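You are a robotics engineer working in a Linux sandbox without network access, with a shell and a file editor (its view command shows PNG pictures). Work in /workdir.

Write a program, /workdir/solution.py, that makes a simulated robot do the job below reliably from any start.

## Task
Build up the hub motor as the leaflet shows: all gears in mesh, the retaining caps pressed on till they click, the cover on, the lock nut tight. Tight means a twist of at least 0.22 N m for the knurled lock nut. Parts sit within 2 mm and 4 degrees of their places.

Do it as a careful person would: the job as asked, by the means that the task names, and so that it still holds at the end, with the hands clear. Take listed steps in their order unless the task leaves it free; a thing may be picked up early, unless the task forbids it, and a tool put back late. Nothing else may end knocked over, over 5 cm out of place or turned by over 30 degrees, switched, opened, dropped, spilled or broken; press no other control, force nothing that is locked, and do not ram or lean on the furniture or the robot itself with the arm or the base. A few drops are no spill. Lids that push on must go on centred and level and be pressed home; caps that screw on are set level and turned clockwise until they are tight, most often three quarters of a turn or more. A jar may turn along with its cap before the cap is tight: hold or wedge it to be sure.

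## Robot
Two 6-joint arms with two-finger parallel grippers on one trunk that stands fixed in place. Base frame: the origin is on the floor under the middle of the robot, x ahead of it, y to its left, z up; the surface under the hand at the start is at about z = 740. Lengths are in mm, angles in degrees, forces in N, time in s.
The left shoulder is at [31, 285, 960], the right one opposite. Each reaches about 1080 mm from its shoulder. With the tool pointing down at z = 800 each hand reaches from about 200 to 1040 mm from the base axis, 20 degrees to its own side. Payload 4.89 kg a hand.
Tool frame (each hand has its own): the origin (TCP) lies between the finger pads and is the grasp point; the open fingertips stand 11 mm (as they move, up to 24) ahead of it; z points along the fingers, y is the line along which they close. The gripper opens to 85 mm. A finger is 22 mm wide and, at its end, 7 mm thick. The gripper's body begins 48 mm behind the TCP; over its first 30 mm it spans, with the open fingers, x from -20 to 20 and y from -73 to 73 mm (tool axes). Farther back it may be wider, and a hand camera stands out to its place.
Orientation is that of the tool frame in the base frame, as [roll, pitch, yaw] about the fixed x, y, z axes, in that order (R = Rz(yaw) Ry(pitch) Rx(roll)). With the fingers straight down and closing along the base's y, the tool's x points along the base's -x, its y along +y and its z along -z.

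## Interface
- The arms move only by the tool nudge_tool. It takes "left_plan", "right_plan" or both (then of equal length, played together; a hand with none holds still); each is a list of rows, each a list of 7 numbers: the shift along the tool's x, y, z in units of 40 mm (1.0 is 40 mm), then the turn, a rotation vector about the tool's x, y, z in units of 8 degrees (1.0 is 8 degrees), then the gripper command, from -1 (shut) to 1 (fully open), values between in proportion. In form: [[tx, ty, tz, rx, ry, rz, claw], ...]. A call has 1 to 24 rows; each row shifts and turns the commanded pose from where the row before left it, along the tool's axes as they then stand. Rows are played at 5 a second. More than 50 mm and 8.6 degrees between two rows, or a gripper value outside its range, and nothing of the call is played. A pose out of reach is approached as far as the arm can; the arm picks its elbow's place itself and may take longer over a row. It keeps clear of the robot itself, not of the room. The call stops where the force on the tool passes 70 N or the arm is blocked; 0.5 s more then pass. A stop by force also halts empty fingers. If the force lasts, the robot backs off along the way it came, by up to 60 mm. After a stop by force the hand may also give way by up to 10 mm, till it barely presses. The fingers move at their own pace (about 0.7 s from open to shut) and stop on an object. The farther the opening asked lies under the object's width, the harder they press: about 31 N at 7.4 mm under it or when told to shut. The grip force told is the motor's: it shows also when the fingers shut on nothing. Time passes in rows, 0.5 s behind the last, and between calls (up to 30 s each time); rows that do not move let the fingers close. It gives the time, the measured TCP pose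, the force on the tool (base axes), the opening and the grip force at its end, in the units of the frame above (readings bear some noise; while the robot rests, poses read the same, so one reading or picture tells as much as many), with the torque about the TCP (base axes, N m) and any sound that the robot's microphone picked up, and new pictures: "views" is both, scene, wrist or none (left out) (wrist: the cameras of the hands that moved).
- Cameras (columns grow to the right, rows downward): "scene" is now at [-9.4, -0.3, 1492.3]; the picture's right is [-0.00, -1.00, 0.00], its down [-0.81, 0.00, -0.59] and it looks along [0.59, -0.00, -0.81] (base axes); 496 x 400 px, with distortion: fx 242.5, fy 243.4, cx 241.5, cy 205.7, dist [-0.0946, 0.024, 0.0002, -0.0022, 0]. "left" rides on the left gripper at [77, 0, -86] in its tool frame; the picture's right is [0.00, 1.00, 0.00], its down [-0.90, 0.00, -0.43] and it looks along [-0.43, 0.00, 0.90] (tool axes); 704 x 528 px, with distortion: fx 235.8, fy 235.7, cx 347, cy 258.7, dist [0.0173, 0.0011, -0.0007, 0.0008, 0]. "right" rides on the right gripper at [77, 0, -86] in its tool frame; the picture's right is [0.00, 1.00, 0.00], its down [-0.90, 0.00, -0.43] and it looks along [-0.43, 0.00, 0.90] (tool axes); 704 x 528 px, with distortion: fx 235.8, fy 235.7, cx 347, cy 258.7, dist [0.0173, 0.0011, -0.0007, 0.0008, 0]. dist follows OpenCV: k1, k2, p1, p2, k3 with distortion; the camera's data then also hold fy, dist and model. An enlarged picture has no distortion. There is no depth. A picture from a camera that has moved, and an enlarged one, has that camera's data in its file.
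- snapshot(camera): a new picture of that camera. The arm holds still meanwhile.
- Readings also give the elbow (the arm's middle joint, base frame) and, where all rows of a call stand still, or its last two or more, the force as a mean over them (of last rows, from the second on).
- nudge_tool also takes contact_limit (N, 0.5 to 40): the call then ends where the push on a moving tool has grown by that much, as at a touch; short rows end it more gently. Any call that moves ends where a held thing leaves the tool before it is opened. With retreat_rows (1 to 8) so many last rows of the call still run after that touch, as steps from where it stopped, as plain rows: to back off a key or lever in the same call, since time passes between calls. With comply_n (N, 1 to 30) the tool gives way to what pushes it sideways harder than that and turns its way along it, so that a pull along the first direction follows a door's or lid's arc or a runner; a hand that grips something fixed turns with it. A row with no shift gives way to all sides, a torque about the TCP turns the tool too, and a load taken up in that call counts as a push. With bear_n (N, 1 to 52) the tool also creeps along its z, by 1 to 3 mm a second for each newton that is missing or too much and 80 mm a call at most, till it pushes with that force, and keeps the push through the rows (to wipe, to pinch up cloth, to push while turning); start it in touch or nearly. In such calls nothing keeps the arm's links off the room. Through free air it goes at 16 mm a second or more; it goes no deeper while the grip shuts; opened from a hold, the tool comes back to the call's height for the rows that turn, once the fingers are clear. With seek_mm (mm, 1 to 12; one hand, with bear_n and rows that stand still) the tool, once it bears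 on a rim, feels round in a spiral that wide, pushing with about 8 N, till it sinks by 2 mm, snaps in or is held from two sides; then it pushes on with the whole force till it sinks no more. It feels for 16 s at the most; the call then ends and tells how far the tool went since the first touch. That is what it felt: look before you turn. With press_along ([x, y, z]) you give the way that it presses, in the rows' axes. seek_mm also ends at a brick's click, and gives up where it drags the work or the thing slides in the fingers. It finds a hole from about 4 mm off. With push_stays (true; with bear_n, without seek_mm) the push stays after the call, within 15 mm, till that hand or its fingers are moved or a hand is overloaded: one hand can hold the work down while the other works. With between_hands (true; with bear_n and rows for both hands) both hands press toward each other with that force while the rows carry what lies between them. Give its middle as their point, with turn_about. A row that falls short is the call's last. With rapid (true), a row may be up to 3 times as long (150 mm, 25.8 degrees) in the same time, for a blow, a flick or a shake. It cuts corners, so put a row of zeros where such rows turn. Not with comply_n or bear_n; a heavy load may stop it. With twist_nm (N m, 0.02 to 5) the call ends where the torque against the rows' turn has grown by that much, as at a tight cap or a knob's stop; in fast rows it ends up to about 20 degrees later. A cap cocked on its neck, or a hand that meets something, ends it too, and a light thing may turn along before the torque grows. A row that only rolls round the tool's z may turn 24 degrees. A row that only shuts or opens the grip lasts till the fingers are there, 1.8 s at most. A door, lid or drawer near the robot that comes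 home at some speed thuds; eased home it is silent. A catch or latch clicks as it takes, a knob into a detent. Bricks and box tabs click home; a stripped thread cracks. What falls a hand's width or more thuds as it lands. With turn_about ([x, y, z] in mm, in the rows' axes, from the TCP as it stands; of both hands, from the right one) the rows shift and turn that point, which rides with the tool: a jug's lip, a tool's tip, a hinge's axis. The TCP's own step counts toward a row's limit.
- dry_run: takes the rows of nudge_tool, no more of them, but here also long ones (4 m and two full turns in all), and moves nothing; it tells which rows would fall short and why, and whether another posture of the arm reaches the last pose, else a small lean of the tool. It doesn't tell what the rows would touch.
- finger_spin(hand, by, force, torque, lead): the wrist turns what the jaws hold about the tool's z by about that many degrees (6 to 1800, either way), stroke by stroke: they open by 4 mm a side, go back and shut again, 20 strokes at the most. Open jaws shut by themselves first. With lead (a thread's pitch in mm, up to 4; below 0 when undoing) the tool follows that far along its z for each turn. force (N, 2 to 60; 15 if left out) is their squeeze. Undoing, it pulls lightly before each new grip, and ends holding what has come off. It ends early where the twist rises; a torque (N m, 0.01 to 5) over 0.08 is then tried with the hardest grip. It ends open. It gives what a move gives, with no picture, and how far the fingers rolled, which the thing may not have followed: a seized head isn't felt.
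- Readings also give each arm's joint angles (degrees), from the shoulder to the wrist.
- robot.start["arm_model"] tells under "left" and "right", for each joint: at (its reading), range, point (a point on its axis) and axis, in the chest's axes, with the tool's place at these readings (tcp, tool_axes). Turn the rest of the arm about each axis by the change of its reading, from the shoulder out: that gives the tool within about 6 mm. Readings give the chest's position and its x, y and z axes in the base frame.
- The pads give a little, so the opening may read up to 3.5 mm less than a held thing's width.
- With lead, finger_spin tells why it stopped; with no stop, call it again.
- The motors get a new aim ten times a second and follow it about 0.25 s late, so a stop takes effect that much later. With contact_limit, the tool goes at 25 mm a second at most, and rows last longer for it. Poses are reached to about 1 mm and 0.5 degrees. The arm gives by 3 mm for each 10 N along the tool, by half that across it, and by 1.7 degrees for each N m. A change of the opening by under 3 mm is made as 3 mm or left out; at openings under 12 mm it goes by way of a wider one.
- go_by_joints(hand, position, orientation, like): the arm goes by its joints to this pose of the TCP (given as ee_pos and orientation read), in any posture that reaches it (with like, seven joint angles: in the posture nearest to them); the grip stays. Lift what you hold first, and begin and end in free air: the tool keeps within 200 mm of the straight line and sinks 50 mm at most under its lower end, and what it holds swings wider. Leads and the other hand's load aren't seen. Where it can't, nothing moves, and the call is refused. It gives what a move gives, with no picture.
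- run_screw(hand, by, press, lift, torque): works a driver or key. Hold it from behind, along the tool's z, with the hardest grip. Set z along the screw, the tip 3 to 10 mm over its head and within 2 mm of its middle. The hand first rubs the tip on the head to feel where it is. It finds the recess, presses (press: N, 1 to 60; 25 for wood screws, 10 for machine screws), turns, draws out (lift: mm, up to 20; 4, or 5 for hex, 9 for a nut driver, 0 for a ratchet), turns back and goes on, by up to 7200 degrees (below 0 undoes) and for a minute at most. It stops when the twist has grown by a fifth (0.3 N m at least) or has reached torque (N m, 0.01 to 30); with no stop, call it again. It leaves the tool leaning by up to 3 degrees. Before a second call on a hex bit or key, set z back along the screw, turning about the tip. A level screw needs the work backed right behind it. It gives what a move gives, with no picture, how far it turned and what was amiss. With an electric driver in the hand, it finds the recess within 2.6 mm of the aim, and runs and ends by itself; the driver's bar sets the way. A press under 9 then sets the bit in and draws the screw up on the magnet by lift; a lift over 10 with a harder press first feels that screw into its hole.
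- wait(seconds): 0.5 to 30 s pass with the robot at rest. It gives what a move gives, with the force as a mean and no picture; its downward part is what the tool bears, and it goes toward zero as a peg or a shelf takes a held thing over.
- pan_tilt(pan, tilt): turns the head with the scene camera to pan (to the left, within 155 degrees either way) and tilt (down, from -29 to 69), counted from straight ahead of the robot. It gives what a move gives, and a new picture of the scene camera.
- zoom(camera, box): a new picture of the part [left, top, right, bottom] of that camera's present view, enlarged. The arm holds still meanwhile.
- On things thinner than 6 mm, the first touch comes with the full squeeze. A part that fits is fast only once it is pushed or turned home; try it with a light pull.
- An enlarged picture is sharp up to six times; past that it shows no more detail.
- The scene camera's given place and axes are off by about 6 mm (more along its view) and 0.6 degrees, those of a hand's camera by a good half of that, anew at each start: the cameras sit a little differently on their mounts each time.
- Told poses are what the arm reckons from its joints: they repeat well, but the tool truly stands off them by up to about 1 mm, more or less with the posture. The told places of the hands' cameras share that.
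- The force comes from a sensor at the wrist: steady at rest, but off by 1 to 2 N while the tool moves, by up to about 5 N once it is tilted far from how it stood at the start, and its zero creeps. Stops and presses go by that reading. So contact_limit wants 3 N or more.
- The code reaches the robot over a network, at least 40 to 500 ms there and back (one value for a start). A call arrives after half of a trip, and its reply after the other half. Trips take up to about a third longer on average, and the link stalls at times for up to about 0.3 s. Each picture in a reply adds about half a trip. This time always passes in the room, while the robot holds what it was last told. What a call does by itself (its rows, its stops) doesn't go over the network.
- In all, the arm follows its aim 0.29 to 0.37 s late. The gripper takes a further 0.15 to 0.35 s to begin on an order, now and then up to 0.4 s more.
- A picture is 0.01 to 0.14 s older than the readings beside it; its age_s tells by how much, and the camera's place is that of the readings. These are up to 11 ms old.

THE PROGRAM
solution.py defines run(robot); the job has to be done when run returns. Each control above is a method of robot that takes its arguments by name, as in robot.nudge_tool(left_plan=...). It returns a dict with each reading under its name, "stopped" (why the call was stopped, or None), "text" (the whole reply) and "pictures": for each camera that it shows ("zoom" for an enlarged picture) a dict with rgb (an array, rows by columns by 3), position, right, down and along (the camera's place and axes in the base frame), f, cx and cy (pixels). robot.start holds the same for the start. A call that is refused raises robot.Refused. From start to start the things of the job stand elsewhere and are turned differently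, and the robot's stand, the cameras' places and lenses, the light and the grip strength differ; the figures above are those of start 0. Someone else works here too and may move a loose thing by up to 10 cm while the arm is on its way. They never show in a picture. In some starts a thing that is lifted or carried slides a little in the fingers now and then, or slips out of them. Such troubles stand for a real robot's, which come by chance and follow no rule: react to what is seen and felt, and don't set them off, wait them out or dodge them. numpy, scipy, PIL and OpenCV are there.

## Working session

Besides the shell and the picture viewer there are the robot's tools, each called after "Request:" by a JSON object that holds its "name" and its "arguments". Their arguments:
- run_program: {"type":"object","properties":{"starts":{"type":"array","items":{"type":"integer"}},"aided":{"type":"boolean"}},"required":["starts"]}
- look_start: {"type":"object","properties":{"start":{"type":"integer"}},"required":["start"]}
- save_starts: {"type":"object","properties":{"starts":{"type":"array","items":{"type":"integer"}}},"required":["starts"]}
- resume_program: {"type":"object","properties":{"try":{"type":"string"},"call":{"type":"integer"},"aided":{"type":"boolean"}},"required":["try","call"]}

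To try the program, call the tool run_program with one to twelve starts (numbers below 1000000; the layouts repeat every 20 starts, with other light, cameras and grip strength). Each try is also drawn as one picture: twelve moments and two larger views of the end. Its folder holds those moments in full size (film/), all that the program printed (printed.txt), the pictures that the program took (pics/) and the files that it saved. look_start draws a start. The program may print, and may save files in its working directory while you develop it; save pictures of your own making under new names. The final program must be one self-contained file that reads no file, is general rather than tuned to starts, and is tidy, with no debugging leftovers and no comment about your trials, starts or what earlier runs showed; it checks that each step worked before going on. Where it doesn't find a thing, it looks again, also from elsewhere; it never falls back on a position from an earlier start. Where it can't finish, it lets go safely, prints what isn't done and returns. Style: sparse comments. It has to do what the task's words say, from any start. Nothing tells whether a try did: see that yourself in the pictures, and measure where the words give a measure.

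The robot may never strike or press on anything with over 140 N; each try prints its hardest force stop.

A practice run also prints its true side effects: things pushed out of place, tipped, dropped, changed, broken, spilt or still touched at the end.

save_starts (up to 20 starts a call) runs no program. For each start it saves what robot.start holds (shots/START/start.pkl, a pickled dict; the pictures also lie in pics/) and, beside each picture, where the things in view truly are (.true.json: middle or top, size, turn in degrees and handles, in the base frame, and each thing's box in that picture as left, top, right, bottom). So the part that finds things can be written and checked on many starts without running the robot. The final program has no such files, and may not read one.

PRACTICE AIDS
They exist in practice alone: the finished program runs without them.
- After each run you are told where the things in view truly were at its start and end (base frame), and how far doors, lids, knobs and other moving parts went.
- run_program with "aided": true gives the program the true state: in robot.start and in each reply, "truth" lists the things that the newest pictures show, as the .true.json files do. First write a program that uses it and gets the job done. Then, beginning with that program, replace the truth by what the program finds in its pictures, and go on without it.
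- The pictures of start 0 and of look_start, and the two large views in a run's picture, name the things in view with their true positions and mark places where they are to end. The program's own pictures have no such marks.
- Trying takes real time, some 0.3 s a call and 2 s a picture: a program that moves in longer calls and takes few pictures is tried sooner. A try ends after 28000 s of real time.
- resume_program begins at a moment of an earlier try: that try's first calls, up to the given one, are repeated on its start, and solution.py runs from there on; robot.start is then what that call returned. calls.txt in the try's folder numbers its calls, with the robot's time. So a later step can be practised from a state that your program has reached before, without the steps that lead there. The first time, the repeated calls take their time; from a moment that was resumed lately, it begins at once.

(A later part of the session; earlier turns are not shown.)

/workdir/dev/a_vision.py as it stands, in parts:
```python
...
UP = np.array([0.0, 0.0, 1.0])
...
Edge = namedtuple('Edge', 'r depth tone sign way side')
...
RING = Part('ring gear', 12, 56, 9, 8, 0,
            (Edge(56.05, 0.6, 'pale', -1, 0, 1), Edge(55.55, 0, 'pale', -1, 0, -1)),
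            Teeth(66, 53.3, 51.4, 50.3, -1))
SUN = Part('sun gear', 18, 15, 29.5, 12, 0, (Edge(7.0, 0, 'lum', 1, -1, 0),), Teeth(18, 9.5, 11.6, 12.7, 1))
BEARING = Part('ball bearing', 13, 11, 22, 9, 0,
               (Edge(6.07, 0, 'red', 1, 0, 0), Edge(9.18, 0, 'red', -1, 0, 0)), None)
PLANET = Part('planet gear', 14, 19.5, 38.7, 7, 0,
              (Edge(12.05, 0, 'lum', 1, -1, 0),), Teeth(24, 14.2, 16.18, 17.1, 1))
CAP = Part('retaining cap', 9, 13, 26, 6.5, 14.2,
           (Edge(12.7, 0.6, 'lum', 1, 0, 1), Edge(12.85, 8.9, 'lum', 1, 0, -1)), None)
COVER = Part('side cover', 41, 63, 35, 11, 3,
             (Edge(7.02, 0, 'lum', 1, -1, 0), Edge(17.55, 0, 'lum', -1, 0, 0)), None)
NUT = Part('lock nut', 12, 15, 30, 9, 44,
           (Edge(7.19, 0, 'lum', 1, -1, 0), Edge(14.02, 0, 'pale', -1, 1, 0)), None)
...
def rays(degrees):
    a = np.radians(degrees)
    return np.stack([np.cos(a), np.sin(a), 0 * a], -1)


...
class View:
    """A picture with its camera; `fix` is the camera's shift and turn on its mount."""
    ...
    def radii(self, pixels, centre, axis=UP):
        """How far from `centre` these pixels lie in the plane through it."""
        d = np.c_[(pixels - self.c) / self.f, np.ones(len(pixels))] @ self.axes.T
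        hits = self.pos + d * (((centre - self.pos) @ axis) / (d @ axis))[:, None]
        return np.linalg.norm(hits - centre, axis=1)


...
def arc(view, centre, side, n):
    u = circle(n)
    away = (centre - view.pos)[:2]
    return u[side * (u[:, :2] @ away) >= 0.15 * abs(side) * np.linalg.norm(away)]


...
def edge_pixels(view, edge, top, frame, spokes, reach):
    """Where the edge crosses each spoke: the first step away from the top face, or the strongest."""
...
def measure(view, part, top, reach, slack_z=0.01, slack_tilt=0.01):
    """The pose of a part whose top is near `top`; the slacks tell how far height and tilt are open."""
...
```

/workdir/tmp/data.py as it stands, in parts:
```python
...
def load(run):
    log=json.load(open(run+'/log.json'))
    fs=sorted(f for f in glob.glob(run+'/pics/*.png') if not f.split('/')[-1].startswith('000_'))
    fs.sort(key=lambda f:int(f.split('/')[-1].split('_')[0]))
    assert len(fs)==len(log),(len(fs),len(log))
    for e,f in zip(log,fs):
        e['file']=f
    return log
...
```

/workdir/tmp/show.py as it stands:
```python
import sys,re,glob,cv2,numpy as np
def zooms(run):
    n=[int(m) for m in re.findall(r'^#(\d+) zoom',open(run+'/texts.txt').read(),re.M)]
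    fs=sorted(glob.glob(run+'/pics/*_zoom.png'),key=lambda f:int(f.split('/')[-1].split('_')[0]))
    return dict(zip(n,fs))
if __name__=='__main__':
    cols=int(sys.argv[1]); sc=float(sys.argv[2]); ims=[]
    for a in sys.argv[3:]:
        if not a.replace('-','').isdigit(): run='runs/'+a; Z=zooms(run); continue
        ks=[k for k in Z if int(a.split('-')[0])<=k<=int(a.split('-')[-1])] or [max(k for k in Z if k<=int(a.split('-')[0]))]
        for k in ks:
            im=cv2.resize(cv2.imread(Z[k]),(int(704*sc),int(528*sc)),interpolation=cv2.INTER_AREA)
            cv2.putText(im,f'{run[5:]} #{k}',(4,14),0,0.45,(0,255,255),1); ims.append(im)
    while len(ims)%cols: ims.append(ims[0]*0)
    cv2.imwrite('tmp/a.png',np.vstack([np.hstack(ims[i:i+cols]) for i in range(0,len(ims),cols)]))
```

```bash
cd /workdir; for s in 2 3; do grep -E 'hover|cal' runs/009_start$s/log.txt | cut -c1-200; done; grep -E 'hover side' runs/009_start6/log.txt;  grep -E 'survey' runs/009_start6/log.txt | tail -12 | cut -c1-250; echo; grep -E 'hover|grip|hold|press|down|SOUND' runs/009_start9/log.txt | cut -c1-170
```

```text
#22 t35 cal left [1.63 -0.03 1.27 0.10 -0.03 0.36] [556.21 -0.51 802.30] 0.06 -0.20
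#48 t78 cal right [-4.04 -1.93 7.40 -0.48 0.03 0.06] [555.63 -0.24 801.40] 0.10 -0.20
#59 t95 hover ring gear -5 [1.17 -0.22 -0.42] 0.43
#67 t106 hover ring gear -5 [0.86 0.70 -0.81] 0.43
#75 t116 hover ring gear -5 [1.18 -0.26 -0.65] 0.43
#83 t127 hover ring gear -5 [1.03 -0.02 -0.39] 0.42
#22 t36 cal left [3.34 1.57 -0.73 -0.31 -0.12 0.08] [555.51 -99.73 802.10] 0.09 0.10
#48 t79 cal right [4.08 -1.55 6.02 0.06 -0.11 -0.22] [555.59 -99.49 802.60] 0.09 -0.10
#60 t98 hover ring gear -50 [-0.14 0.63 -0.00] 0.36
#69 t112 hover ring gear -50 [0.48 0.58 -0.00] 0.40
#78 t127 hover ring gear -50 [0.40 0.29 -0.00] 0.35
#87 t141 hover ring gear -50 [0.24 0.21 -0.00] 0.36
#302 t409 survey right [383.80 -204.20 930.70] [('pla', [384.0, -204.0], 0.97)]
#339 t457 survey right [695.30 -58.80 930.50] [('ret', [694.0, 7.0], 0.97), ('ret', [698.0, -58.0], 0.97), ('loc', [590.0, -13.0], 0.94)]
#376 t506 survey left [694.00 7.50 930.10] [('ret', [694.0, 10.0], 0.99), ('ret', [683.0, 165.0], 0.98), ('loc', [590.0, -11.0], 0.84)]
#412 t550 survey left [682.90 165.10 929.20] [('ret', [683.0, 168.0], 0.97)]
#448 t595 survey left [444.10 299.20 1060.20] []
#450 t597 survey left [625.70 300.00 1058.40] []
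#453 t603 survey right [446.70 -99.80 1060.70] [('loc', [588.0, -14.0], 0.84)]
#455 t606 survey right [625.70 -99.90 1060.30] [('loc', [589.0, -14.0], 0.89)]
#458 t610 survey left [446.50 500.60 1059.10] []
#460 t613 survey left [626.00 500.10 1058.40] []
#462 t615 survey right [446.10 -300.00 1059.50] [('loc', [589.0, -16.0], 0.84)]
#464 t618 survey right [625.30 -300.60 1060.70] [('loc', [590.0, -14.0], 0.94)]

#59 t105 hover ring gear 0 [-0.18 -0.50 -0.00] 0.44
#67 t117 hover ring gear 0 [0.67 -0.42 -0.00] 0.45
#70 t122 grip ring gear 8.80 [-0.22 0.12 0.32] [0.10 -0.40 0.50]
#71 t122 hold ring gear 8.80 d [2.64 -1.22 0.74] axis [0.41 -0.45] sup 0.46 phase -2.62 [0.10 -0.40 0.50]
#74 t126 hold ring gear 8.80 d [2.39 -1.07 1.31] axis [0.44 0.19] sup 0.44 phase -2.69 [0.70 -0.10 -2.10]
#77 t130 hold ring gear 8.80 d [2.57 -0.73 1.14] axis [0.76 1.04] sup 0.47 phase 2.64 [0.50 -0.10 -1.50]
#80 t133 hold ring gear 8.80 d [2.55 -1.45 0.54] axis [0.42 1.48] sup 0.27 phase 2.61 [-0.40 0.10 -0.60]
#83 t139 down [0.91 0.74 1.09] [3.00 1.60 2.90]
#96 t156 hover sun gear 0 [0.63 0.16 -0.00] 0.98
#99 t162 grip sun gear 29.20 [0.52 -0.26 -0.52] [0.30 -0.10 0.70]
#100 t162 hold sun gear 29.20 d [-0.10 -0.53 0.27] axis [-0.26 0.56] sup 0.93 phase -0.11 [0.30 -0.10 0.70]
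#103 t166 hold sun gear 29.20 d [-0.27 -0.50 0.02] axis [-0.40 0.50] sup 0.91 phase 0.19 [0.50 -0.20 -0.50]
#106 t169 hold sun gear 29.20 d [0.09 -0.57 -0.13] axis [-0.76 0.44] sup 0.95 phase -0.07 [0.10 0.00 -0.20]
#109 t173 hold sun gear 29.20 d [-0.18 -0.46 0.22] axis [-0.60 0.57] sup 0.93 phase -0.08 [0.30 -0.60 -0.20]
#113 t185 down [-0.48 0.10 6.30] [0.60 -0.50 -0.20]
#120 t197 press 0.10 -0.10 [-2.70 0.80 12.50]
#134 t218 hover ball bearing 0 [-0.73 -0.22 -0.00] 0.98
#137 t223 grip ball bearing 22.00 [-0.47 0.57 0.33] [-0.10 -0.40 0.00]
#138 t223 hold ball bearing 22.00 d [-2.00 -0.68 2.62] axis [1.52 -0.00] sup 0.95 phase 0 [-0.10 -0.40 0.00]
#141 t227 hold ball bearing 22.00 d [-2.06 -0.46 2.77] axis [1.48 0.13] sup 0.97 phase 0 [0.10 -0.40 -0.10]
#144 t231 hold ball bearing 0.00 d [3.50 6.07 0.29] axis [-2.51 -0.39] sup 0.22 phase 0 [0.30 -0.40 -0.10]
#147 t234 hold ball bearing 0.00 d [10.76 -0.45 -7.25] axis [-1.18 -2.90] sup 0.13 phase 0 [0.20 0.70 0.60]
#150 t240 down [0.29 -0.33 16.80] [0.30 -0.30 0.80]
#157 t252 press -4.22 -12.92 [-2.30 -1.90 12.10]
#170 t273 hover ball bearing 0 [0.06 0.44 -0.00] 0.98
#173 t278 grip ball bearing 22.00 [0.24 0.31 0.53] [-0.30 0.30 1.10]
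#174 t278 hold ball bearing 22.00 d [-1.56 -0.62 1.82] axis [1.06 -0.09] sup 0.95 phase 0 [-0.30 0.30 1.10]
#177 t282 hold ball bearing 22.00 d [-1.61 -0.83 4.96] axis [1.02 0.02] sup 0.98 phase 0 [0.50 -0.20 -0.50]
#180 t286 hold ball bearing 22.00 d [-1.94 -0.73 4.83] axis [1.26 0.09] sup 0.96 phase 0 [0.20 -0.20 -0.10]
#183 t290 hold ball bearing 22.00 d [-2.09 -1.11 4.82] axis [0.67 0.06] sup 0.97 phase 0 [-0.40 -0.90 3.00]
#186 t294 down [0.67 -1.20 23.80] [0.20 -0.20 -0.10]
#192 t304 press 18.28 14.28 [-4.50 -2.00 11.90]
#206 t326 hover ball bearing 0 [-0.46 0.24 -0.00] 0.98
#209 t331 grip ball bearing 21.60 [-0.14 -0.19 -0.77] [0.30 0.20 0.50]
#210 t331 hold ball bearing 21.60 d [-1.32 -0.67 2.11] axis [1.33 -0.13] sup 0.98 phase 0 [0.30 0.20 0.50]
#213 t335 hold ball bearing 21.60 d [-1.74 -0.72 2.34] axis [1.28 -0.18] sup 0.98 phase 0 [-0.30 -0.10 -0.30]
#216 t339 hold ball bearing 21.60 d [-0.46 -0.14 2.05] axis [1.22 -0.18] sup 0.94 phase 0 [-0.60 0.00 -0.10]
#219 t343 hold ball bearing 21.60 d [-0.53 -0.43 2.05] axis [1.21 -0.35] sup 0.97 phase 0 [-0.20 0.00 0.20]
#222 t349 down [-0.04 0.29 9.30] [-3.60 2.70 1.10]
#229 t362 press -0.02 -0.02 [-2.20 -1.60 11.50]
#242 t382 hover planet gear 0 [-0.61 0.28 -0.00] 0.96
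#245 t388 grip planet gear 38.40 [0.31 -0.18 -0.60] [0.60 -1.30 0.00]
#246 t388 hold planet gear 38.40 d [-0.49 -0.66 0.31] axis [-0.60 -0.31] sup 0.88 phase -0.03 [0.60 -1.30 0.00]
#249 t391 hold planet gear 38.40 d [1.85 -0.21 -0.16] axis [0.01 0.72] sup 0.32 phase 4.24 [-0.70 0.20 -0.40]
#252 t395 hold planet gear 38.40 d [-0.15 -0.81 0.90] axis [-0.35 -0.52] sup 0.93 phase 0.28 [0.20 -0.20 -0.70]
#255 t398 hold planet gear 38.40 d [-0.43 -0.42 0.20] axis [-0.45 -0.68] sup 0.86 phase 0.22 [0.10 -0.50 0.00]
#260 t408 down [-0.59 -0.24 4.90] [0.00 -0.70 -0.20]
#267 t421 press 0.07 -0.03 [-2.70 1.20 11.50]
#281 t442 hover planet gear 20 [-0.06 0.60 -0.00] 0.99
#284 t447 grip planet gear 38.40 [-0.64 -0.40 0.50] [-0.20 0.00 0.20]
#285 t447 hold planet gear 38.40 d [-0.18 -0.47 0.71] axis [0.15 0.38] sup 0.84 phase -0.04 [-0.20 0.00 0.20]
#288 t451 hold planet gear 38.40 d [-0.14 -0.53 0.73] axis [0.12 0.36] sup 0.92 phase 0.13 [-0.30 -0.60 -0.30]
#291 t456 hold planet gear 38.40 d [-1.01 -0.01 0.14] axis [0.37 0.75] sup 0.91 phase -0.39 [0.00 -0.40 0.00]
#294 t460 hold planet gear 38.40 d [-1.24 -0.03 -0.19] axis [-2.83 1.95] sup 0.90 phase -0.31 [-6.60 -4.10 16.70]
#299 t470 down [-1.52 -0.95 7.10] [-11.70 -8.20 19.30]
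#306 t486 press 7.17 -2.63 [2.40 2.60 9.10]
#320 t508 hover planet gear 40 [0.15 0.24 -0.00] 0.96
#323 t514 grip planet gear 38.40 [0.45 -0.24 0.00] [1.30 -0.90 0.30]
#324 t514 hold planet gear 38.40 d [-0.30 -0.43 0.52] axis [-0.23 0.32] sup 0.92 phase 0.27 [1.30 -0.90 0.30]
#327 t517 hold planet gear 38.40 d [-0.22 -0.29 0.64] axis [0.13 0.31] sup 0.90 phase 0.36 [1.00 -0.30 -0.40]
#330 t521 hold planet gear 38.40 d [-0.30 0.01 0.44] axis [-0.08 0.35] sup 0.92 phase 0.53 [-0.30 -0.50 -0.40]
#333 t525 hold planet gear 38.40 d [-0.34 0.16 0.71] axis [-0.01 0.28] sup 0.92 phase 0.37 [0.60 0.20 0.10]
#338 t534 down [0.32 0.39 13.30] [0.30 -1.20 0.50]
#345 t545 press 6.97 6.27 [-3.60 2.70 16.30]
#357 t561 hover retaining cap 10 [1.66 -0.66 -0.00] 0.90
#360 t567 grip retaining cap 25.60 [0.04 0.21 -0.29] [0.30 -0.70 0.30]
#361 t567 hold retaining cap 25.60 d [-0.29 -0.49 0.57] axis [-0.02 -0.03] sup 0.86 phase 0 [0.30 -0.70 0.30]
#364 t570 hold retaining cap 25.60 d [-0.30 -0.55 0.53] axis [0.53 -0.26] sup 1.00 phase 0 [0.40 -0.30 0.40]
#367 t574 hold retaining cap 25.60 d [-0.59 -0.63 0.75] axis [1.27 -0.26] sup 0.92 phase 0 [-0.10 -0.40 -0.10]
#370 t577 hold retaining cap 25.60 d [-0.38 -0.99 0.79] axis [1.76 -0.02] sup 0.80 phase 0 [0.80 -0.50 0.40]
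#373 t582 down [-0.40 0.44 2.80] [-0.20 0.80 -0.10]
#380 t594 SOUND {'heard': 'snap'}
#380 t594 press 1.10 -0.60 [-7.60 4.60 33.80]
#394 t615 hover retaining cap 0 [1.24 0.19 -0.00] 0.94
#397 t621 grip retaining cap 25.60 [0.41 -0.39 -0.49] [-0.20 -0.10 0.00]
#398 t621 hold retaining cap 25.60 d [-0.84 -0.58 1.29] axis [0.88 0.04] sup 0.87 phase 0 [-0.20 -0.10 0.00]
#401 t625 hold retaining cap 25.60 d [-0.79 -0.33 1.16] axis [0.39 -0.00] sup 1.00 phase 0 [-0.30 -0.10 -0.30]
#404 t629 hold retaining cap 25.60 d [0.77 -0.30 -0.04] axis [5.60 -1.09] sup 0.71 phase 0 [0.30 0.20 0.00]
#407 t633 hold retaining cap 25.60 d [-1.32 -0.15 1.04] axis [0.26 0.69] sup 0.98 phase 0 [-0.20 0.50 -0.20]
#410 t638 down [-0.29 0.73 1.30] [0.30 1.10 0.50]
#417 t650 SOUND {'heard': 'snap'}
#417 t650 press 1.40 -0.40 [-7.50 -3.30 35.90]
#429 t667 hover retaining cap 0 [2.05 -0.23 -0.00] 0.95
#432 t672 grip retaining cap 25.60 [0.75 0.03 0.01] [0.10 0.50 0.60]
#433 t672 hold retaining cap 25.60 d [-0.83 -0.66 1.38] axis [1.08 0.16] sup 0.86 phase 0 [0.10 0.50 0.60]
#436 t677 hold retaining cap 25.60 d [-0.96 -0.66 1.48] axis [0.23 -0.25] sup 0.98 phase 0 [-0.10 -0.30 0.00]
#439 t681 hold retaining cap 25.60 d [0.07 -0.54 1.16] axis [0.43 -0.47] sup 0.94 phase 0 [-0.20 -0.10 -0.10]
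#442 t685 hold retaining cap 25.60 d [0.31 -0.58 0.30] axis [-0.07 -3.07] sup 0.91 phase 0 [-2.80 3.90 14.20]
#445 t690 down [-0.02 -0.26 9.70] [0.50 -0.30 0.90]
#452 t701 press 12.90 11.60 [-0.60 -3.70 36.30]
#465 t720 hover side cover 0 [0.26 -1.01 -0.00] 0.71
#468 t726 grip side cover 34.80 [0.14 -0.04 -0.17] [0.70 -0.10 0.30]
#469 t726 hold side cover 34.80 d [-1.70 -0.54 1.83] axis [0.23 0.45] sup 0.72 phase 0 [0.70 -0.10 0.30]
#472 t730 hold side cover 34.80 d [-1.28 -0.19 2.12] axis [1.58 0.27] sup 0.71 phase 0 [-0.30 -0.20 -3.00]
#475 t734 hold side cover 0.00 d [1.89 6.91 -4.80] axis [-5.96 -3.81] sup 0.16 phase 0 [0.50 0.00 -0.60]
#478 t737 hold side cover 0.00 d [6.05 5.52 -1.32] axis [-0.55 0.93] sup 0.19 phase 0 [0.00 0.00 -0.50]
#481 t742 down [-0.12 -0.16 24.20] [0.60 -0.10 0.50]
#487 t754 press -4.31 -17.31 [1.40 -0.80 11.40]
#499 t770 hover lock nut 0 [0.83 -0.03 -0.00] 0.76
#502 t775 grip lock nut 30.00 [-0.08 0.08 0.00] [0.70 -0.30 -0.10]
#503 t775 hold lock nut 30.00 d [-0.80 -0.41 0.80] axis [1.63 -0.51] sup 0.72 phase 0 [0.70 -0.30 -0.10]
#506 t779 hold lock nut 30.00 d [-0.44 -0.71 0.74] axis [0.81 -0.55] sup 0.81 phase 0 [-0.50 -0.30 -0.20]
#509 t783 hold lock nut 30.00 d [-0.75 -0.65 0.83] axis [1.89 0.33] sup 0.73 phase 0 [0.70 0.60 -1.00]
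#512 t786 hold lock nut 30.00 d [-0.76 -0.60 0.68] axis [1.98 0.35] sup 0.75 phase 0 [0.40 0.00 -0.40]
#515 t792 down [-0.10 0.54 7.40] [0.00 -0.70 0.40]
```

```bash
cd /workdir; T=runs/009_start9/texts.txt; for r in '139 144' '473 475'; do set -- $r; awk "/^#$1 /,/^#$2 /" $T | grep -E '^#|stopped|heard|(left|right)_(ee_pos|opening|grasp)|left the|held' | tr '\n' ' ' | sed 's/#/\n#/g' | cut -c1-500; done; echo; grep -h -E 'stopped' runs/009_*/texts.txt | sed 's/row [0-9]*//; s/left hand\|right hand//' | sort | uniq -c | cut -c1-250; grep -h heard runs/009_*/texts.txt | sort | uniq -c
cat > tmp/rec.py <<'E'
import sys; sys.path[:0]=['dev','tmp']
import json,numpy as np,cv2,glob
from show import zooms
np.set_printoptions(suppress=True,linewidth=200,precision=2)
def recs(run,kinds=None):
    Z=zooms(run); out=[]
    for l in open(run+'/records.txt'):
        e=json.loads(l)
        if kinds and e['kind'] not in kinds: continue
        for k in('top','pos','rot','fix','hub'): e[k]=np.array(e[k])
        e['file']=Z[e['call']]; e['run']=run; e['true']=None
        c=[t for t in e['truth'] or [] if e['part'] in t['name']]
        if c: e['true']=min(c,key=lambda t:np.linalg.norm(t['centre']-e['top']))
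        out.append(e)
    return out
def pic(e):
    p=json.load(open(e['file'][:-4]+'.json')); p['rgb']=cv2.imread(e['file'])[:,:,::-1].copy(); return p
E
python3 - <<'E'
import sys; sys.path[:0]=['dev','tmp']
from rec import *
from a_vision import *
P={p.name:p for p in (RING,SUN,BEARING,PLANET,CAP,COVER,NUT)}
for run in sorted(glob.glob('runs/009_*')):
    for e in recs(run,['hold']):
        t=e['true']
        if t is None: print(run,e['call'],e['part'],'none',e['opening']); continue
        d=e['rot'].T@(np.array(t['centre'])+[0,0,P[e['part']].height/2]-e['top'])
        if np.abs(d).max()>1.9 or t['tilt']>1: print(run,e['call'],e['part'],d,t['tilt'],e['opening'])
E
```

```text
#139 nudge_tool time_s: 225.2 left_ee_pos: [450.0, 449.1, 1061.3] left_opening: 85.2 left_grasp_force: 0.1 right_ee_pos: [621.1, -209.0, 818.3] right_opening: 22.0 right_grasp_force: 34.6 
#140 nudge_tool time_s: 227.3 left_ee_pos: [450.0, 449.1, 1061.3] left_opening: 85.2 left_grasp_force: 0.1 right_ee_pos: [588.8, -82.7, 818.6] right_opening: 22.0 right_grasp_force: 34.5 
#141 zoom 5.72 times; it has an f, cx and cy of its own 
#142 nudge_tool time_s: 228.9 left_ee_pos: [450.0, 449.0, 1061.4] left_opening: 85.2 left_grasp_force: 0.1 right_ee_pos: [588.9, -83.1, 894.3] right_opening: 22.0 right_grasp_force: 34.7 
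#143 nudge_tool time_s: 230.6 left_ee_pos: [449.9, 449.3, 1061.3] left_opening: 85.2 left_grasp_force: 0.0 right_ee_pos: [586.7, 43.0, 894.3] right_opening: 0.0 right_grasp_force: 28.1 stopped in row 4 (right hand): the held thing left the tool; the commanded pose is now the measured one 
#144 zoom 5.72 times; it has an f, cx and cy of its own 

#473 nudge_tool time_s: 731.6 left_ee_pos: [593.1, 234.3, 918.4] left_opening: 34.4 left_grasp_force: 34.5 right_ee_pos: [451.0, -449.7, 1058.8] right_opening: 85.2 right_grasp_force: 0.1 
#474 nudge_tool time_s: 733.5 left_ee_pos: [554.8, 49.9, 918.9] left_opening: 0.0 left_grasp_force: 26.4 right_ee_pos: [450.9, -449.9, 1058.5] right_opening: 85.2 right_grasp_force: 0.0 stopped in row 6 (left hand): the held thing left the tool; the commanded pose is now the measured one 
#475 zoom 1.80 times; it has an f, cx and cy of its own 

    101 stopped in  (): the force on the tool changed by as much as was asked; the commanded pose now lies on the row's line, as far along as the tool got
      5 stopped in  (): the held thing left the tool; the commanded pose is now the measured one
      3 stopped: the twist at the wrist rose to the torque asked for
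     17 heard: snap
runs/009_start4 166 ball bearing [-2.05  0.28 -0.41] 0 22.1
runs/009_start4 169 ball bearing [-2.05  0.28 -0.61] 0 22.1
runs/009_start5 129 ball bearing [-2.17 -0.57 -0.71] 0 22.1
runs/009_start5 132 ball bearing [-2.07 -1.1  -0.21] 0 22.1
runs/009_start5 135 ball bearing [-2.47 -0.47 -0.41] 0 22.1
runs/009_start5 138 ball bearing [-1.97 -0.37 -0.61] 0 22.1
runs/009_start5 351 retaining cap [-1.92 -0.39 -0.61] 0 26.0
runs/009_start5 354 retaining cap [-1.92  0.11  0.19] 0 26.0
runs/009_start5 389 retaining cap [-2.46  0.38 -0.1 ] 0 25.6
runs/009_start9 144 ball bearing [144.95 100.99 126.25] 0 0.0
runs/009_start9 147 ball bearing [145.62  93.46  86.53] 0 0.0
runs/009_start9 177 ball bearing [-1.94  0.03  3.  ] 0 22.0
runs/009_start9 180 ball bearing [-1.84  0.52  3.41] 0 22.0
runs/009_start9 183 ball bearing [-1.37 -0.31  3.9 ] 0 22.0
runs/009_start9 294 planet gear [-0.27 -0.22 -1.1 ] 3 38.4
runs/009_start9 442 retaining cap [-0.51  0.29 -0.3 ] 3 25.6
runs/009_start9 475 side cover [-0.27 69.58 87.17] 48 0.0
runs/009_start9 478 side cover [ 0.21 70.58 56.32] 48 0.0
```

```bash
cd /workdir; for s in 4 5 6 7 8 9; do echo start $s; grep -B2 -A1 'held thing' runs/009_start$s/log.txt | cut -c1-200; done; python3 tmp/show.py 4 0.55 009_start9 138-152 174-186 469-483; tail -3 runs/009_start9/calls.txt; sed -n '145,156p' runs/009_start9/calls.txt | cut -c1-200
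```

```text
start 4
start 5
start 6
start 7
start 8
start 9
#138 t223 hold ball bearing 22.00 d [-2.00 -0.68 2.62] axis [1.52 -0.00] sup 0.95 phase 0 [-0.10 -0.40 0.00]
#141 t227 hold ball bearing 22.00 d [-2.06 -0.46 2.77] axis [1.48 0.13] sup 0.97 phase 0 [0.10 -0.40 -0.10]
#143 t231 stop right row 4 (right hand): the held thing left the tool; the commanded pose is now the [586.70 43.00 894.30] [0.30 -0.40 -0.10]
#144 t231 hold ball bearing 0.00 d [3.50 6.07 0.29] axis [-2.51 -0.39] sup 0.22 phase 0 [0.30 -0.40 -0.10]
--
#191 t301 stop left row 3 (left hand): the force on the tool changed by as much as was asked; the c [538.60 76.20 857.50] [-4.90 -1.50 8.80]
#192 t304 press 18.28 14.28 [-4.50 -2.00 11.90]
#194 t307 stop left row 2 (left hand): the held thing left the tool; the commanded pose is now the  [540.00 78.70 886.30] [0.10 -0.90 -0.70]
#197 t311 ring [-0.17 0.12 12.00] 0.03 0.58 sun 1.67
--
#344 t542 stop left row 4 (left hand): the force on the tool changed by as much as was asked; the c [539.30 23.20 846.80] [-0.80 1.00 1.50]
#345 t545 press 6.97 6.27 [-3.60 2.70 16.30]
#347 t548 stop left row 2 (left hand): the held thing left the tool; the commanded pose is now the  [539.00 21.60 892.30] [0.80 -0.50 -1.10]
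#350 t551 ring [-0.21 -0.56 12.00] -0.82 0.59 sun 8.14
--
#451 t698 stop right row 4 (right hand): the force on the tool changed by as much as was asked; the  [540.30 22.10 861.90] [0.30 0.10 2.10]
#452 t701 press 12.90 11.60 [-0.60 -3.70 36.30]
#454 t703 stop right row 1 (right hand): the held thing left the tool; the commanded pose is now the [538.00 21.30 877.10] [0.00 -0.10 -0.80]
#457 t707 ring [-0.21 -0.38 12.00] -1.06 0.39 sun 6.79
--
#469 t726 hold side cover 34.80 d [-1.70 -0.54 1.83] axis [0.23 0.45] sup 0.72 phase 0 [0.70 -0.10 0.30]
#472 t730 hold side cover 34.80 d [-1.28 -0.19 2.12] axis [1.58 0.27] sup 0.71 phase 0 [-0.30 -0.20 -3.00]
#474 t734 stop left row 6 (left hand): the held thing left the tool; the commanded pose is now the  [554.80 49.90 918.90] [0.50 0.00 -0.60]
#475 t734 hold side cover 0.00 d [1.89 6.91 -4.80] axis [-5.96 -3.81] sup 0.16 phase 0 [0.50 0.00 -0.60]
524 974.9 s nudge_tool
525 978.1 s nudge_tool
526 979.2 s nudge_tool
145 232.6 s nudge_tool
146 234.1 s nudge_tool
147 234.3 s zoom
148 235.9 s nudge_tool
149 238.3 s nudge_tool
150 239.8 s nudge_tool
151 240.0 s zoom
152 242.0 s nudge_tool
153 243.1 s nudge_tool
154 245.2 s nudge_tool
155 246.3 s nudge_tool
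156 249.6 s nudge_tool
```

View /workdir/tmp/a.png

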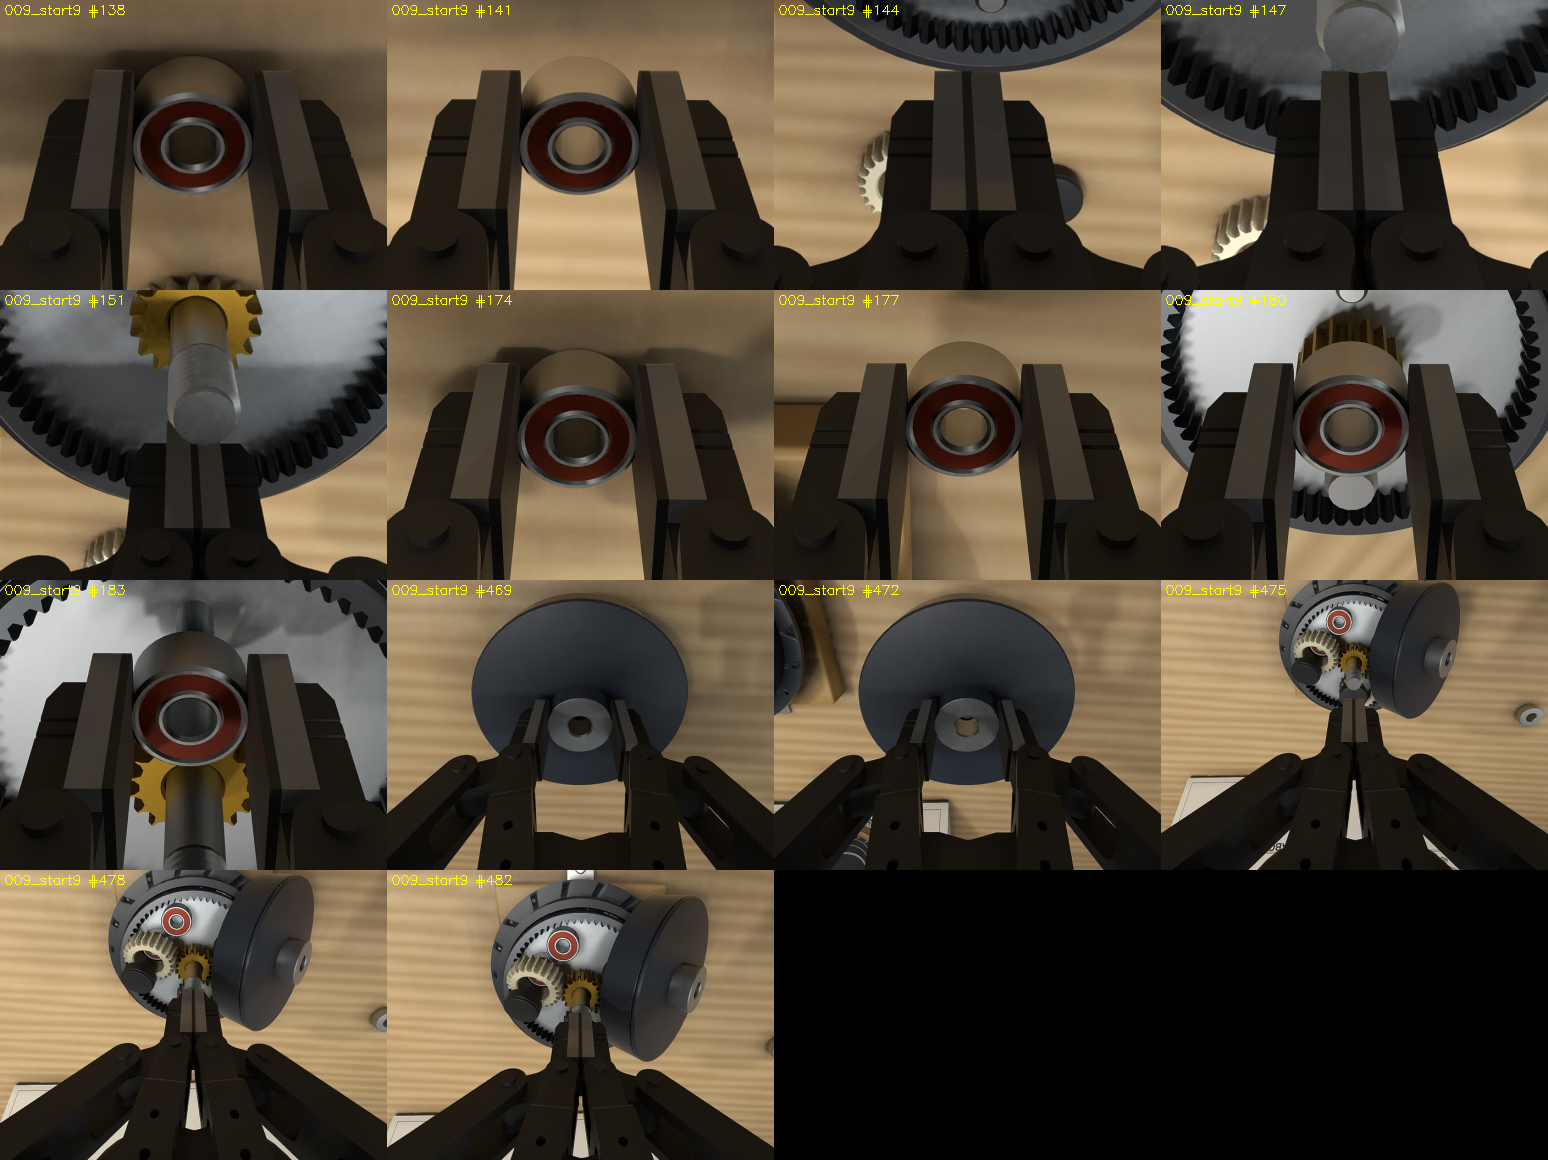

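```bash
cd /workdir; python3 tmp/show.py 3 0.74 009_start2 59 009_start3 60 009_start9 67 71 80 009_start5 80; cat > tmp/radii.py <<'E'
import sys; sys.path[:0]=['dev','tmp']
from rec import *
from a_vision import *
P={p.name:p for p in (RING,SUN,BEARING,PLANET,CAP,COVER,NUT)}
R={}
for run in sorted(glob.glob('runs/009_*')):
    prev=None
    for e in recs(run,['hover','hold']):
        part=P[e['part']]
        first=e['kind']=='hover' or prev=='hover'; prev=e['kind']
        if not first: continue
        v=View(pic(e),e['fix']); pose=measure(v,part,e['top'],6)
        if pose.support<.45: continue
        marks=[(ed,arc(v,pose.top,ed.side,96)) for ed in part.edges]
        t=part.teeth
        if t: marks.append((Edge(t.root,0,'lum',0,t.way,0),rays(pose.phase+(np.arange(t.n)+.5)*360/t.n)))
        row=[]
        for ed,sp in marks:
            px=edge_pixels(v,ed,pose.top,np.eye(3),sp,.6)
            if len(px)<5: row+=[np.nan]*3; continue
            r=v.radii(px,pose.top-ed.depth*UP); row+=[np.median(r),np.median(abs(r-np.median(r))),len(px)/len(sp)]
        R.setdefault((part.name,e['kind']),[]).append(np.r_[row,pose.support,e['rot'].T@(pose.top-e['top'])])
np.set_printoptions(precision=3)
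for k in sorted(R): print(k,len(R[k]),np.nanmedian(R[k],0))
E
python3 tmp/radii.py
```

```text
('ball bearing', 'hold') 18 [ 6.033  0.046  1.     9.051  0.051  1.     0.844  0.063 -0.04   0.003]
('ball bearing', 'hover') 18 [6.024 0.034 1.    9.102 0.046 1.    0.987 0.118 0.175 0.002]
('lock nut', 'hold') 5 [ 7.122  0.021  0.969 13.945  0.034  1.     0.922 -0.134  0.049  0.001]
('lock nut', 'hover') 5 [ 7.15   0.013  0.969 13.906  0.055  0.958  0.849 -0.605 -0.026 -0.001]
('planet gear', 'hold') 17 [11.984  0.044  0.854 16.047  0.022  1.     0.768 -0.021 -0.041  0.003]
('planet gear', 'hover') 18 [12.019  0.012  0.943 16.056  0.012  1.     0.958 -0.116  0.171  0.002]
('retaining cap', 'hold') 18 [12.615  0.061  1.    12.77   0.057  0.953  0.833  0.046  0.06   0.001]
('retaining cap', 'hover') 18 [12.607  0.05   1.    12.759  0.052  1.     0.953 -1.804  0.124 -0.002]
('ring gear', 'hold') 3 [55.961  0.074  0.545 55.661  0.257  0.907 51.466  0.106  0.788  0.513  1.218 -0.535  0.004]
('ring gear', 'hover') 6 [55.829  0.059  0.759 55.583  0.176  1.    51.375  0.109  0.894  0.494 -0.654 -0.398  0.   ]
('side cover', 'hold') 5 [ 7.     0.148  0.844 17.417  0.194  1.     0.526  0.033 -0.459  0.001]
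('side cover', 'hover') 5 [ 7.103  0.115  0.792 17.506  0.086  1.     0.714 -0.354 -0.702 -0.002]
('sun gear', 'hold') 6 [ 6.956  0.015  0.995 11.541  0.032  1.     0.98  -0.074 -0.131  0.001]
('sun gear', 'hover') 6 [ 6.959  0.012  0.995 11.539  0.017  1.     0.987 -0.593  0.26  -0.002]
```

View /workdir/tmp/a.png

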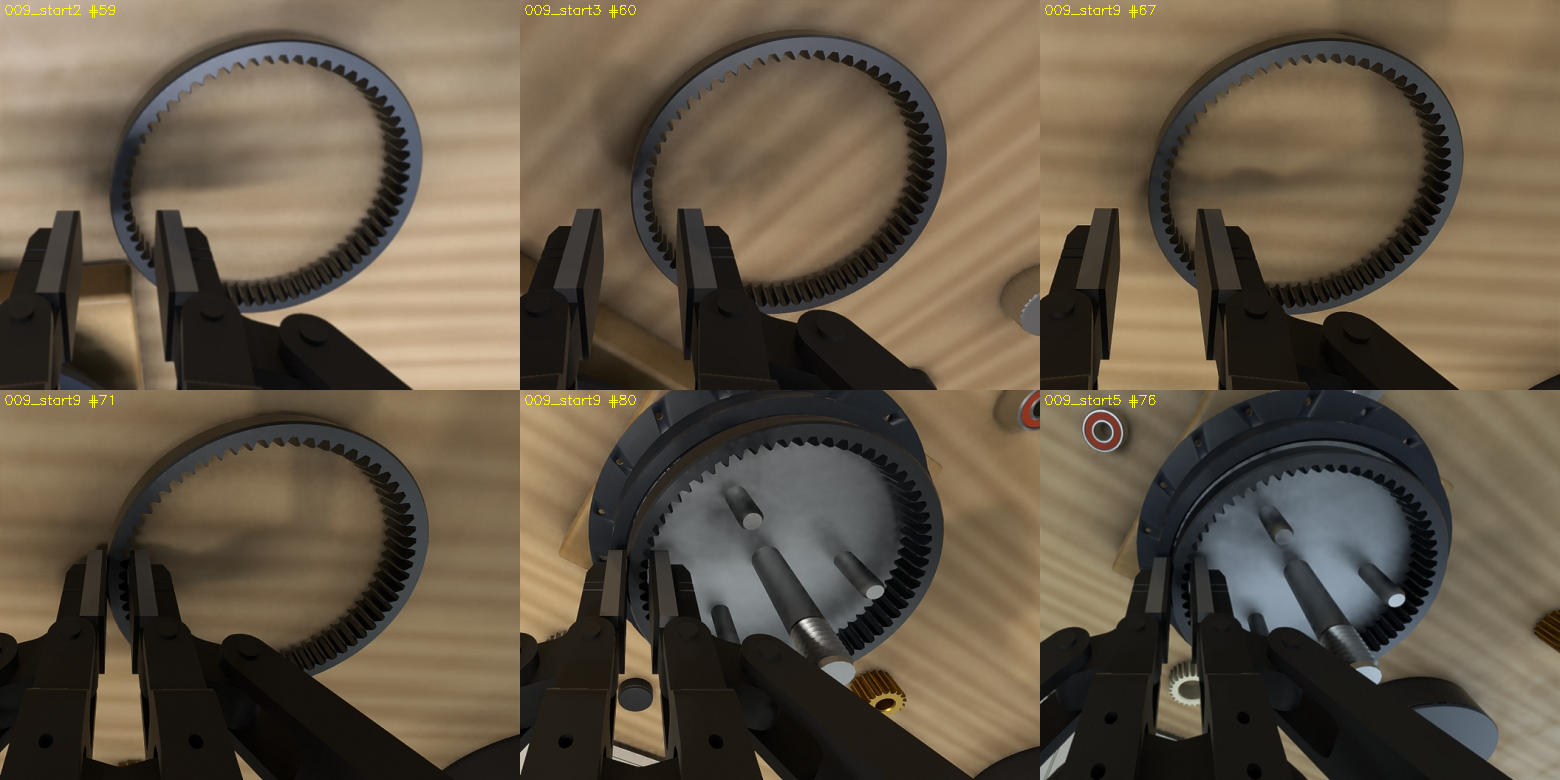

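```bash
cd /workdir; for s in 4 5 6 7 8; do echo start $s; grep -E ' (down|press|spin|mesh) |grip' runs/009_start$s/log.txt | sed -E 's/^#[0-9]+ t[0-9]+ //; s/(grip [a-z]+ [a-z]+).*/\n\1/; s/\[.time_s.*//' | tr '\n' ' ' | sed 's/grip /\n/g' | cut -c1-260; echo; done
```

```text
start 4
 
ring gear down [0.37 -0.11 1.31] [0.20 -0.10 -1.90]  
sun gear down [0.40 -0.04 6.50] [-0.20 0.10 -0.60] press 0.10 -0.00 [-2.70 1.80 12.80]  
ball bearing down [-0.43 0.23 9.40] [0.40 -0.50 -0.50] press 0.08 -0.02 [-2.90 -2.10 12.70]  
ball bearing down [-0.49 0.38 9.40] [-2.20 0.70 0.60] press 0.08 -0.02 [-2.40 -2.00 11.40]  
ball bearing down [-0.15 0.02 9.80] [-3.60 -0.10 0.70] press 0.08 0.08 [0.00 -1.30 11.30]  
planet gear mesh 0.18 -0.50 down [0.13 -0.04 5.60] [0.40 -0.20 -0.20] press 0.27 0.17 [-2.30 -1.60 11.20]  
planet gear mesh -59.71 -58.72 down [0.09 0.58 11.60] [-0.10 -0.40 0.10] press 0.27 -0.03 [-2.20 -1.70 13.40]  
planet gear mesh 59.69 63.03 down [-0.02 -0.28 5.80] [0.20 -0.10 0.10] press 0.17 -0.03 [-2.20 -1.70 11.60]  
retaining cap down [-0.07 0.35 3.20] [0.80 -1.60 0.00] press 1.30 -0.40 [-7.40 -4.50 34.30]  
retaining cap down [-0.34 -0.07 2.40] [0.00 -1.00 -0.10] press 1.20 -0.60 [-6.90 -5.10 33.30]  
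retaining cap down [-0.14 -0.21 2.10] [-0.30 -0.10 0.10] press 1.10 -0.30 [-8.40 -4.40 35.90]  
side cover down [-0.12 0.34 -0.00] [-1.00 1.00 2.40] press -0.21 -0.21 [-2.70 1.80 12.60]  
lock nut down [0.01 0.45 7.50] [-0.30 0.40 0.60] spin [-0.49 0.70 4.60] None 1080.00 ['stopped', 'text', 'time_s', 'left_ee_pos', 'left_orientation', 'left_ft_force', 'left_mean force', 'left_wrist_torque', 'left_opening', 'left_grasp_force', 'left_joint angle

start 5
 
ring gear down [0.37 -0.71 1.10] [0.20 1.00 -1.70]  
sun gear down [-0.13 -0.39 6.00] [-0.10 0.20 -1.00] press 0.20 0.10 [-2.70 1.70 11.50]  
ball bearing down [-0.58 -0.03 9.60] [-2.30 -3.00 0.90] press -0.02 -0.12 [-3.20 -0.90 12.20]  
ball bearing down [0.35 -0.35 9.40] [-0.30 0.00 -0.30] press -0.12 -0.12 [-3.00 -1.40 12.50]  
ball bearing down [0.11 -1.34 10.10] [3.20 -0.80 0.50] press -0.02 -0.12 [-3.60 -1.40 10.70]  
planet gear mesh 0.99 1.03 down [0.68 0.19 11.30] [-0.60 -0.60 -0.10] press 0.07 -0.13 [-8.70 -2.50 25.90]  
planet gear mesh -58.80 -58.66 down [-0.15 0.25 6.60] [-0.50 -0.40 0.00] press 0.07 -0.23 [-2.50 -0.10 11.90]  
planet gear mesh 61.69 60.70 down [0.06 -0.73 7.00] [2.60 -1.30 0.90] press 0.17 -0.03 [-3.80 -2.10 13.00]  
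retaining cap down [-0.20 -0.01 2.60] [-1.10 -1.30 -0.10] press 1.10 -0.60 [-8.90 -4.40 34.40]  
retaining cap down [0.27 0.31 2.90] [-0.60 -0.50 0.10] press 1.30 -0.80 [-9.30 -5.10 36.00]  
retaining cap down [-0.12 -0.85 2.40] [1.80 -3.20 0.50] press 1.20 -0.60 [-10.40 -5.30 36.70]  
side cover down [-0.41 0.03 15.00] [0.30 -4.00 -2.80] press -0.01 -0.11 [-1.70 1.30 11.80]  
lock nut down [-0.19 -0.81 7.00] [0.10 -3.30 -0.40] spin [0.83 -0.47 5.00] None 1080.00 ['stopped', 'text', 'time_s', 'left_ee_pos', 'left_orientation', 'left_ft_force', 'left_mean force', 'left_wrist_torque', 'left_opening', 'left_grasp_force', 'left_joint an

start 6
 
ring gear down [0.88 0.30 0.40] [0.10 1.10 3.80]  
sun gear down [0.67 0.56 6.30] [0.10 -0.10 0.20] press -0.10 -0.20 [-1.70 0.40 7.80]  
ball bearing down [-0.30 -0.44 9.60] [0.40 0.50 0.00] press 0.08 0.08 [-2.70 -2.20 10.90]  
ball bearing down [-0.20 0.27 9.30] [0.30 0.00 -0.20] press 0.08 0.08 [-2.30 -2.60 12.00]  
ball bearing down [0.04 -0.65 19.50] [0.00 -0.40 -0.50] press -0.02 -0.02 [-2.00 -2.40 11.00]  
planet gear mesh 0.08 1.01 down [0.13 -0.22 6.70] [0.10 -0.30 -0.10] press 0.17 -0.03 [-2.70 -2.80 12.00]  
planet gear mesh -59.65 -61.41 down [0.44 -0.49 6.30] [0.40 0.50 -0.40] press 0.27 0.17 [0.10 -1.70 11.70]  
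planet gear mesh 60.35 61.87 down [0.75 0.05 11.90] [0.40 -0.20 -0.50] press 0.17 0.07 [-1.90 -2.40 11.40]  
retaining cap down [0.29 -0.26 2.00] [0.40 0.00 -0.30] press 1.30 -0.40 [-5.90 -3.90 36.10]  
retaining cap down [-0.09 0.16 2.60] [-0.30 0.30 0.10] press 1.20 -0.60 [-7.60 2.90 35.90]  
retaining cap down [0.25 -0.53 2.90] [-2.00 -1.90 0.60] press 1.10 -0.40 [-8.70 4.20 35.70] 

start 7
 
ring gear down [0.19 -0.28 0.59] [-1.40 0.50 3.30]  
sun gear down [0.50 -0.10 6.30] [0.00 0.30 -0.70] press 0.10 -0.00 [-2.30 1.50 10.30]  
ball bearing down [-0.96 0.48 8.30] [-2.50 2.80 1.10] press 0.08 0.08 [-3.20 -1.70 13.10]  
ball bearing down [0.21 0.48 8.80] [0.10 0.00 0.00] press 0.18 0.08 [-3.00 1.60 10.40]  
ball bearing down [-0.12 0.56 9.30] [0.50 0.50 0.10] press 0.18 0.18 [-2.30 -1.10 11.90]  
planet gear mesh 0.34 -1.23 down [-0.19 0.58 6.30] [0.50 0.00 0.90] press 0.07 -0.13 [-2.10 -1.20 11.90]  
planet gear mesh -59.75 -59.18 down [-0.42 0.16 6.10] [0.10 0.20 0.50] press 0.07 -0.13 [-2.30 -1.20 11.40]  
planet gear mesh 60.67 60.08 down [0.34 0.39 5.20] [0.20 0.30 0.80] press 0.27 0.17 [-2.10 -2.00 11.90]  
retaining cap down [-0.29 0.29 3.00] [0.30 0.50 0.40] press 1.30 -0.50 [-7.60 -1.90 34.10]  
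retaining cap down [-0.20 0.38 2.70] [-0.30 0.90 0.60] press 1.30 -0.40 [-6.90 -4.70 33.50]  
retaining cap down [0.04 0.19 2.30] [0.70 2.80 0.80] press 1.00 -0.40 [-8.70 -4.20 36.10]  
side cover down [0.23 0.30 0.30] [0.00 0.80 -2.90] press -0.11 -0.11 [-2.60 2.60 11.70]  
lock nut down [0.09 0.03 7.30] [0.10 0.50 -0.90] spin [0.04 0.18 4.90] None 1080.00 ['stopped', 'text', 'time_s', 'left_ee_pos', 'left_orientation', 'left_ft_force', 'left_mean force', 'left_wrist_torque', 'left_opening', 'left_grasp_force', 'left_joint angles

start 8
 
ring gear down [-0.83 -0.33 0.91] [-0.60 1.20 0.30]  
sun gear down [0.42 -0.15 6.00] [0.10 0.50 -0.40] press 0.20 0.10 [-2.40 2.20 12.20]  
ball bearing down [0.01 -0.28 9.30] [-3.50 -0.50 0.90] press 0.08 -0.02 [-2.90 -1.10 13.20]  
ball bearing down [-0.69 -0.62 7.70] [0.60 0.20 0.90] press 1.48 0.18 [-3.30 -1.80 13.00]  
ball bearing down [-0.44 0.39 7.60] [-3.10 0.30 0.50] press 0.28 0.28 [-2.70 -1.50 11.40]  
planet gear mesh 0.24 0.80 down [-0.32 -0.25 5.90] [-0.60 0.00 0.40] press 0.27 0.17 [-2.30 -1.20 12.50]  
planet gear mesh -59.89 -67.35 down [0.48 -0.17 12.00] [0.20 0.50 0.20] press 0.07 -0.03 [-2.40 2.40 12.60]  
planet gear mesh 60.09 61.08 down [-0.62 0.20 6.70] [-0.40 0.20 0.30] press 0.27 0.17 [-1.60 -1.70 9.90]  
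retaining cap down [-0.19 -0.05 2.00] [-0.30 -0.60 0.50] press 1.20 -0.30 [-6.40 -5.80 35.20]  
retaining cap down [-0.40 -0.40 2.50] [-1.30 -0.20 0.10] press 1.20 -0.20 [-8.40 -6.10 34.10]  
retaining cap down [0.11 0.48 2.20] [-3.70 0.70 0.40] press 1.40 -0.60 [-8.60 -5.70 35.70]  
side cover down [0.21 -0.23 0.20] [0.70 0.80 -1.40] press -0.21 -0.31 [-2.20 1.80 12.20]  
lock nut down [0.12 0.02 7.40] [0.50 0.40 1.10] spin [0.33 0.27 4.30] None 1080.00 ['stopped', 'text', 'time_s', 'left_ee_pos', 'left_orientation', 'left_ft_force', 'left_mean force', 'left_wrist_torque', 'left_opening', 'left_grasp_force', 'left_joint angles'
```

```bash
cd /workdir; cat > tmp/cov.py <<'E'
import sys; sys.path[:0]=['dev','tmp']
from rec import *
from a_vision import *
for run in sorted(glob.glob('runs/009_*')):
    prev=None
    for e in recs(run,['hover','hold']):
        first=e['kind']=='hover' or prev=='hover'; prev=e['kind']
        if not first or e['part']!='side cover': continue
        v=View(pic(e),e['fix']); pose=measure(v,COVER,e['top'],6)
        out=[]
        for ed in (Edge(63,14.5,'pale',-1,0,1),Edge(63,41,'pale',-1,0,-1)):
            px=edge_pixels(v,ed,pose.top,np.eye(3),arc(v,pose.top,ed.side,200),2.5)
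            f=least_squares(lambda x:v.radii(px,pose.top-x[1]*UP)-x[0],[63,ed.depth],loss='cauchy',f_scale=.1)
            out+=[f.x,round(np.median(abs(f.fun)),2),len(px)]
        print(run,e['call'],e['kind'],out)
E
python3 tmp/cov.py; python3 tmp/show.py 3 0.74 009_start9 465 469 009_start5 455-475
```

```text
runs/009_start4 452 hover [array([62.41, 15.58]), np.float64(0.03), 60, array([62.71, 16.54]), np.float64(0.02), 52]
runs/009_start4 456 hold [array([62.09, 15.16]), np.float64(0.07), 60, array([62.77, 16.64]), np.float64(0.02), 40]
runs/009_start5 448 hover [array([62.42, 15.92]), np.float64(0.04), 61, array([62.43, 16.65]), np.float64(0.03), 59]
runs/009_start5 452 hold [array([62.06, 15.53]), np.float64(0.05), 58, array([62.35, 16.44]), np.float64(0.02), 42]
runs/009_start7 453 hover [array([61.92, 15.52]), np.float64(0.06), 62, array([62.22, 16.34]), np.float64(0.07), 40]
runs/009_start7 457 hold [array([61.7 , 15.38]), np.float64(0.07), 57, array([62.08, 16.31]), np.float64(0.05), 32]
runs/009_start8 471 hover [array([62.35, 15.67]), np.float64(0.03), 62, array([62.61, 16.7 ]), np.float64(0.04), 43]
runs/009_start8 475 hold [array([62.03, 15.51]), np.float64(0.04), 62, array([62.41, 16.73]), np.float64(0.03), 35]
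runs/009_start9 465 hover [array([62.34, 15.53]), np.float64(0.05), 64, array([62.51, 16.51]), np.float64(0.04), 43]
runs/009_start9 469 hold [array([61.95, 15.25]), np.float64(0.06), 60, array([62.45, 16.66]), np.float64(0.04), 35]
```

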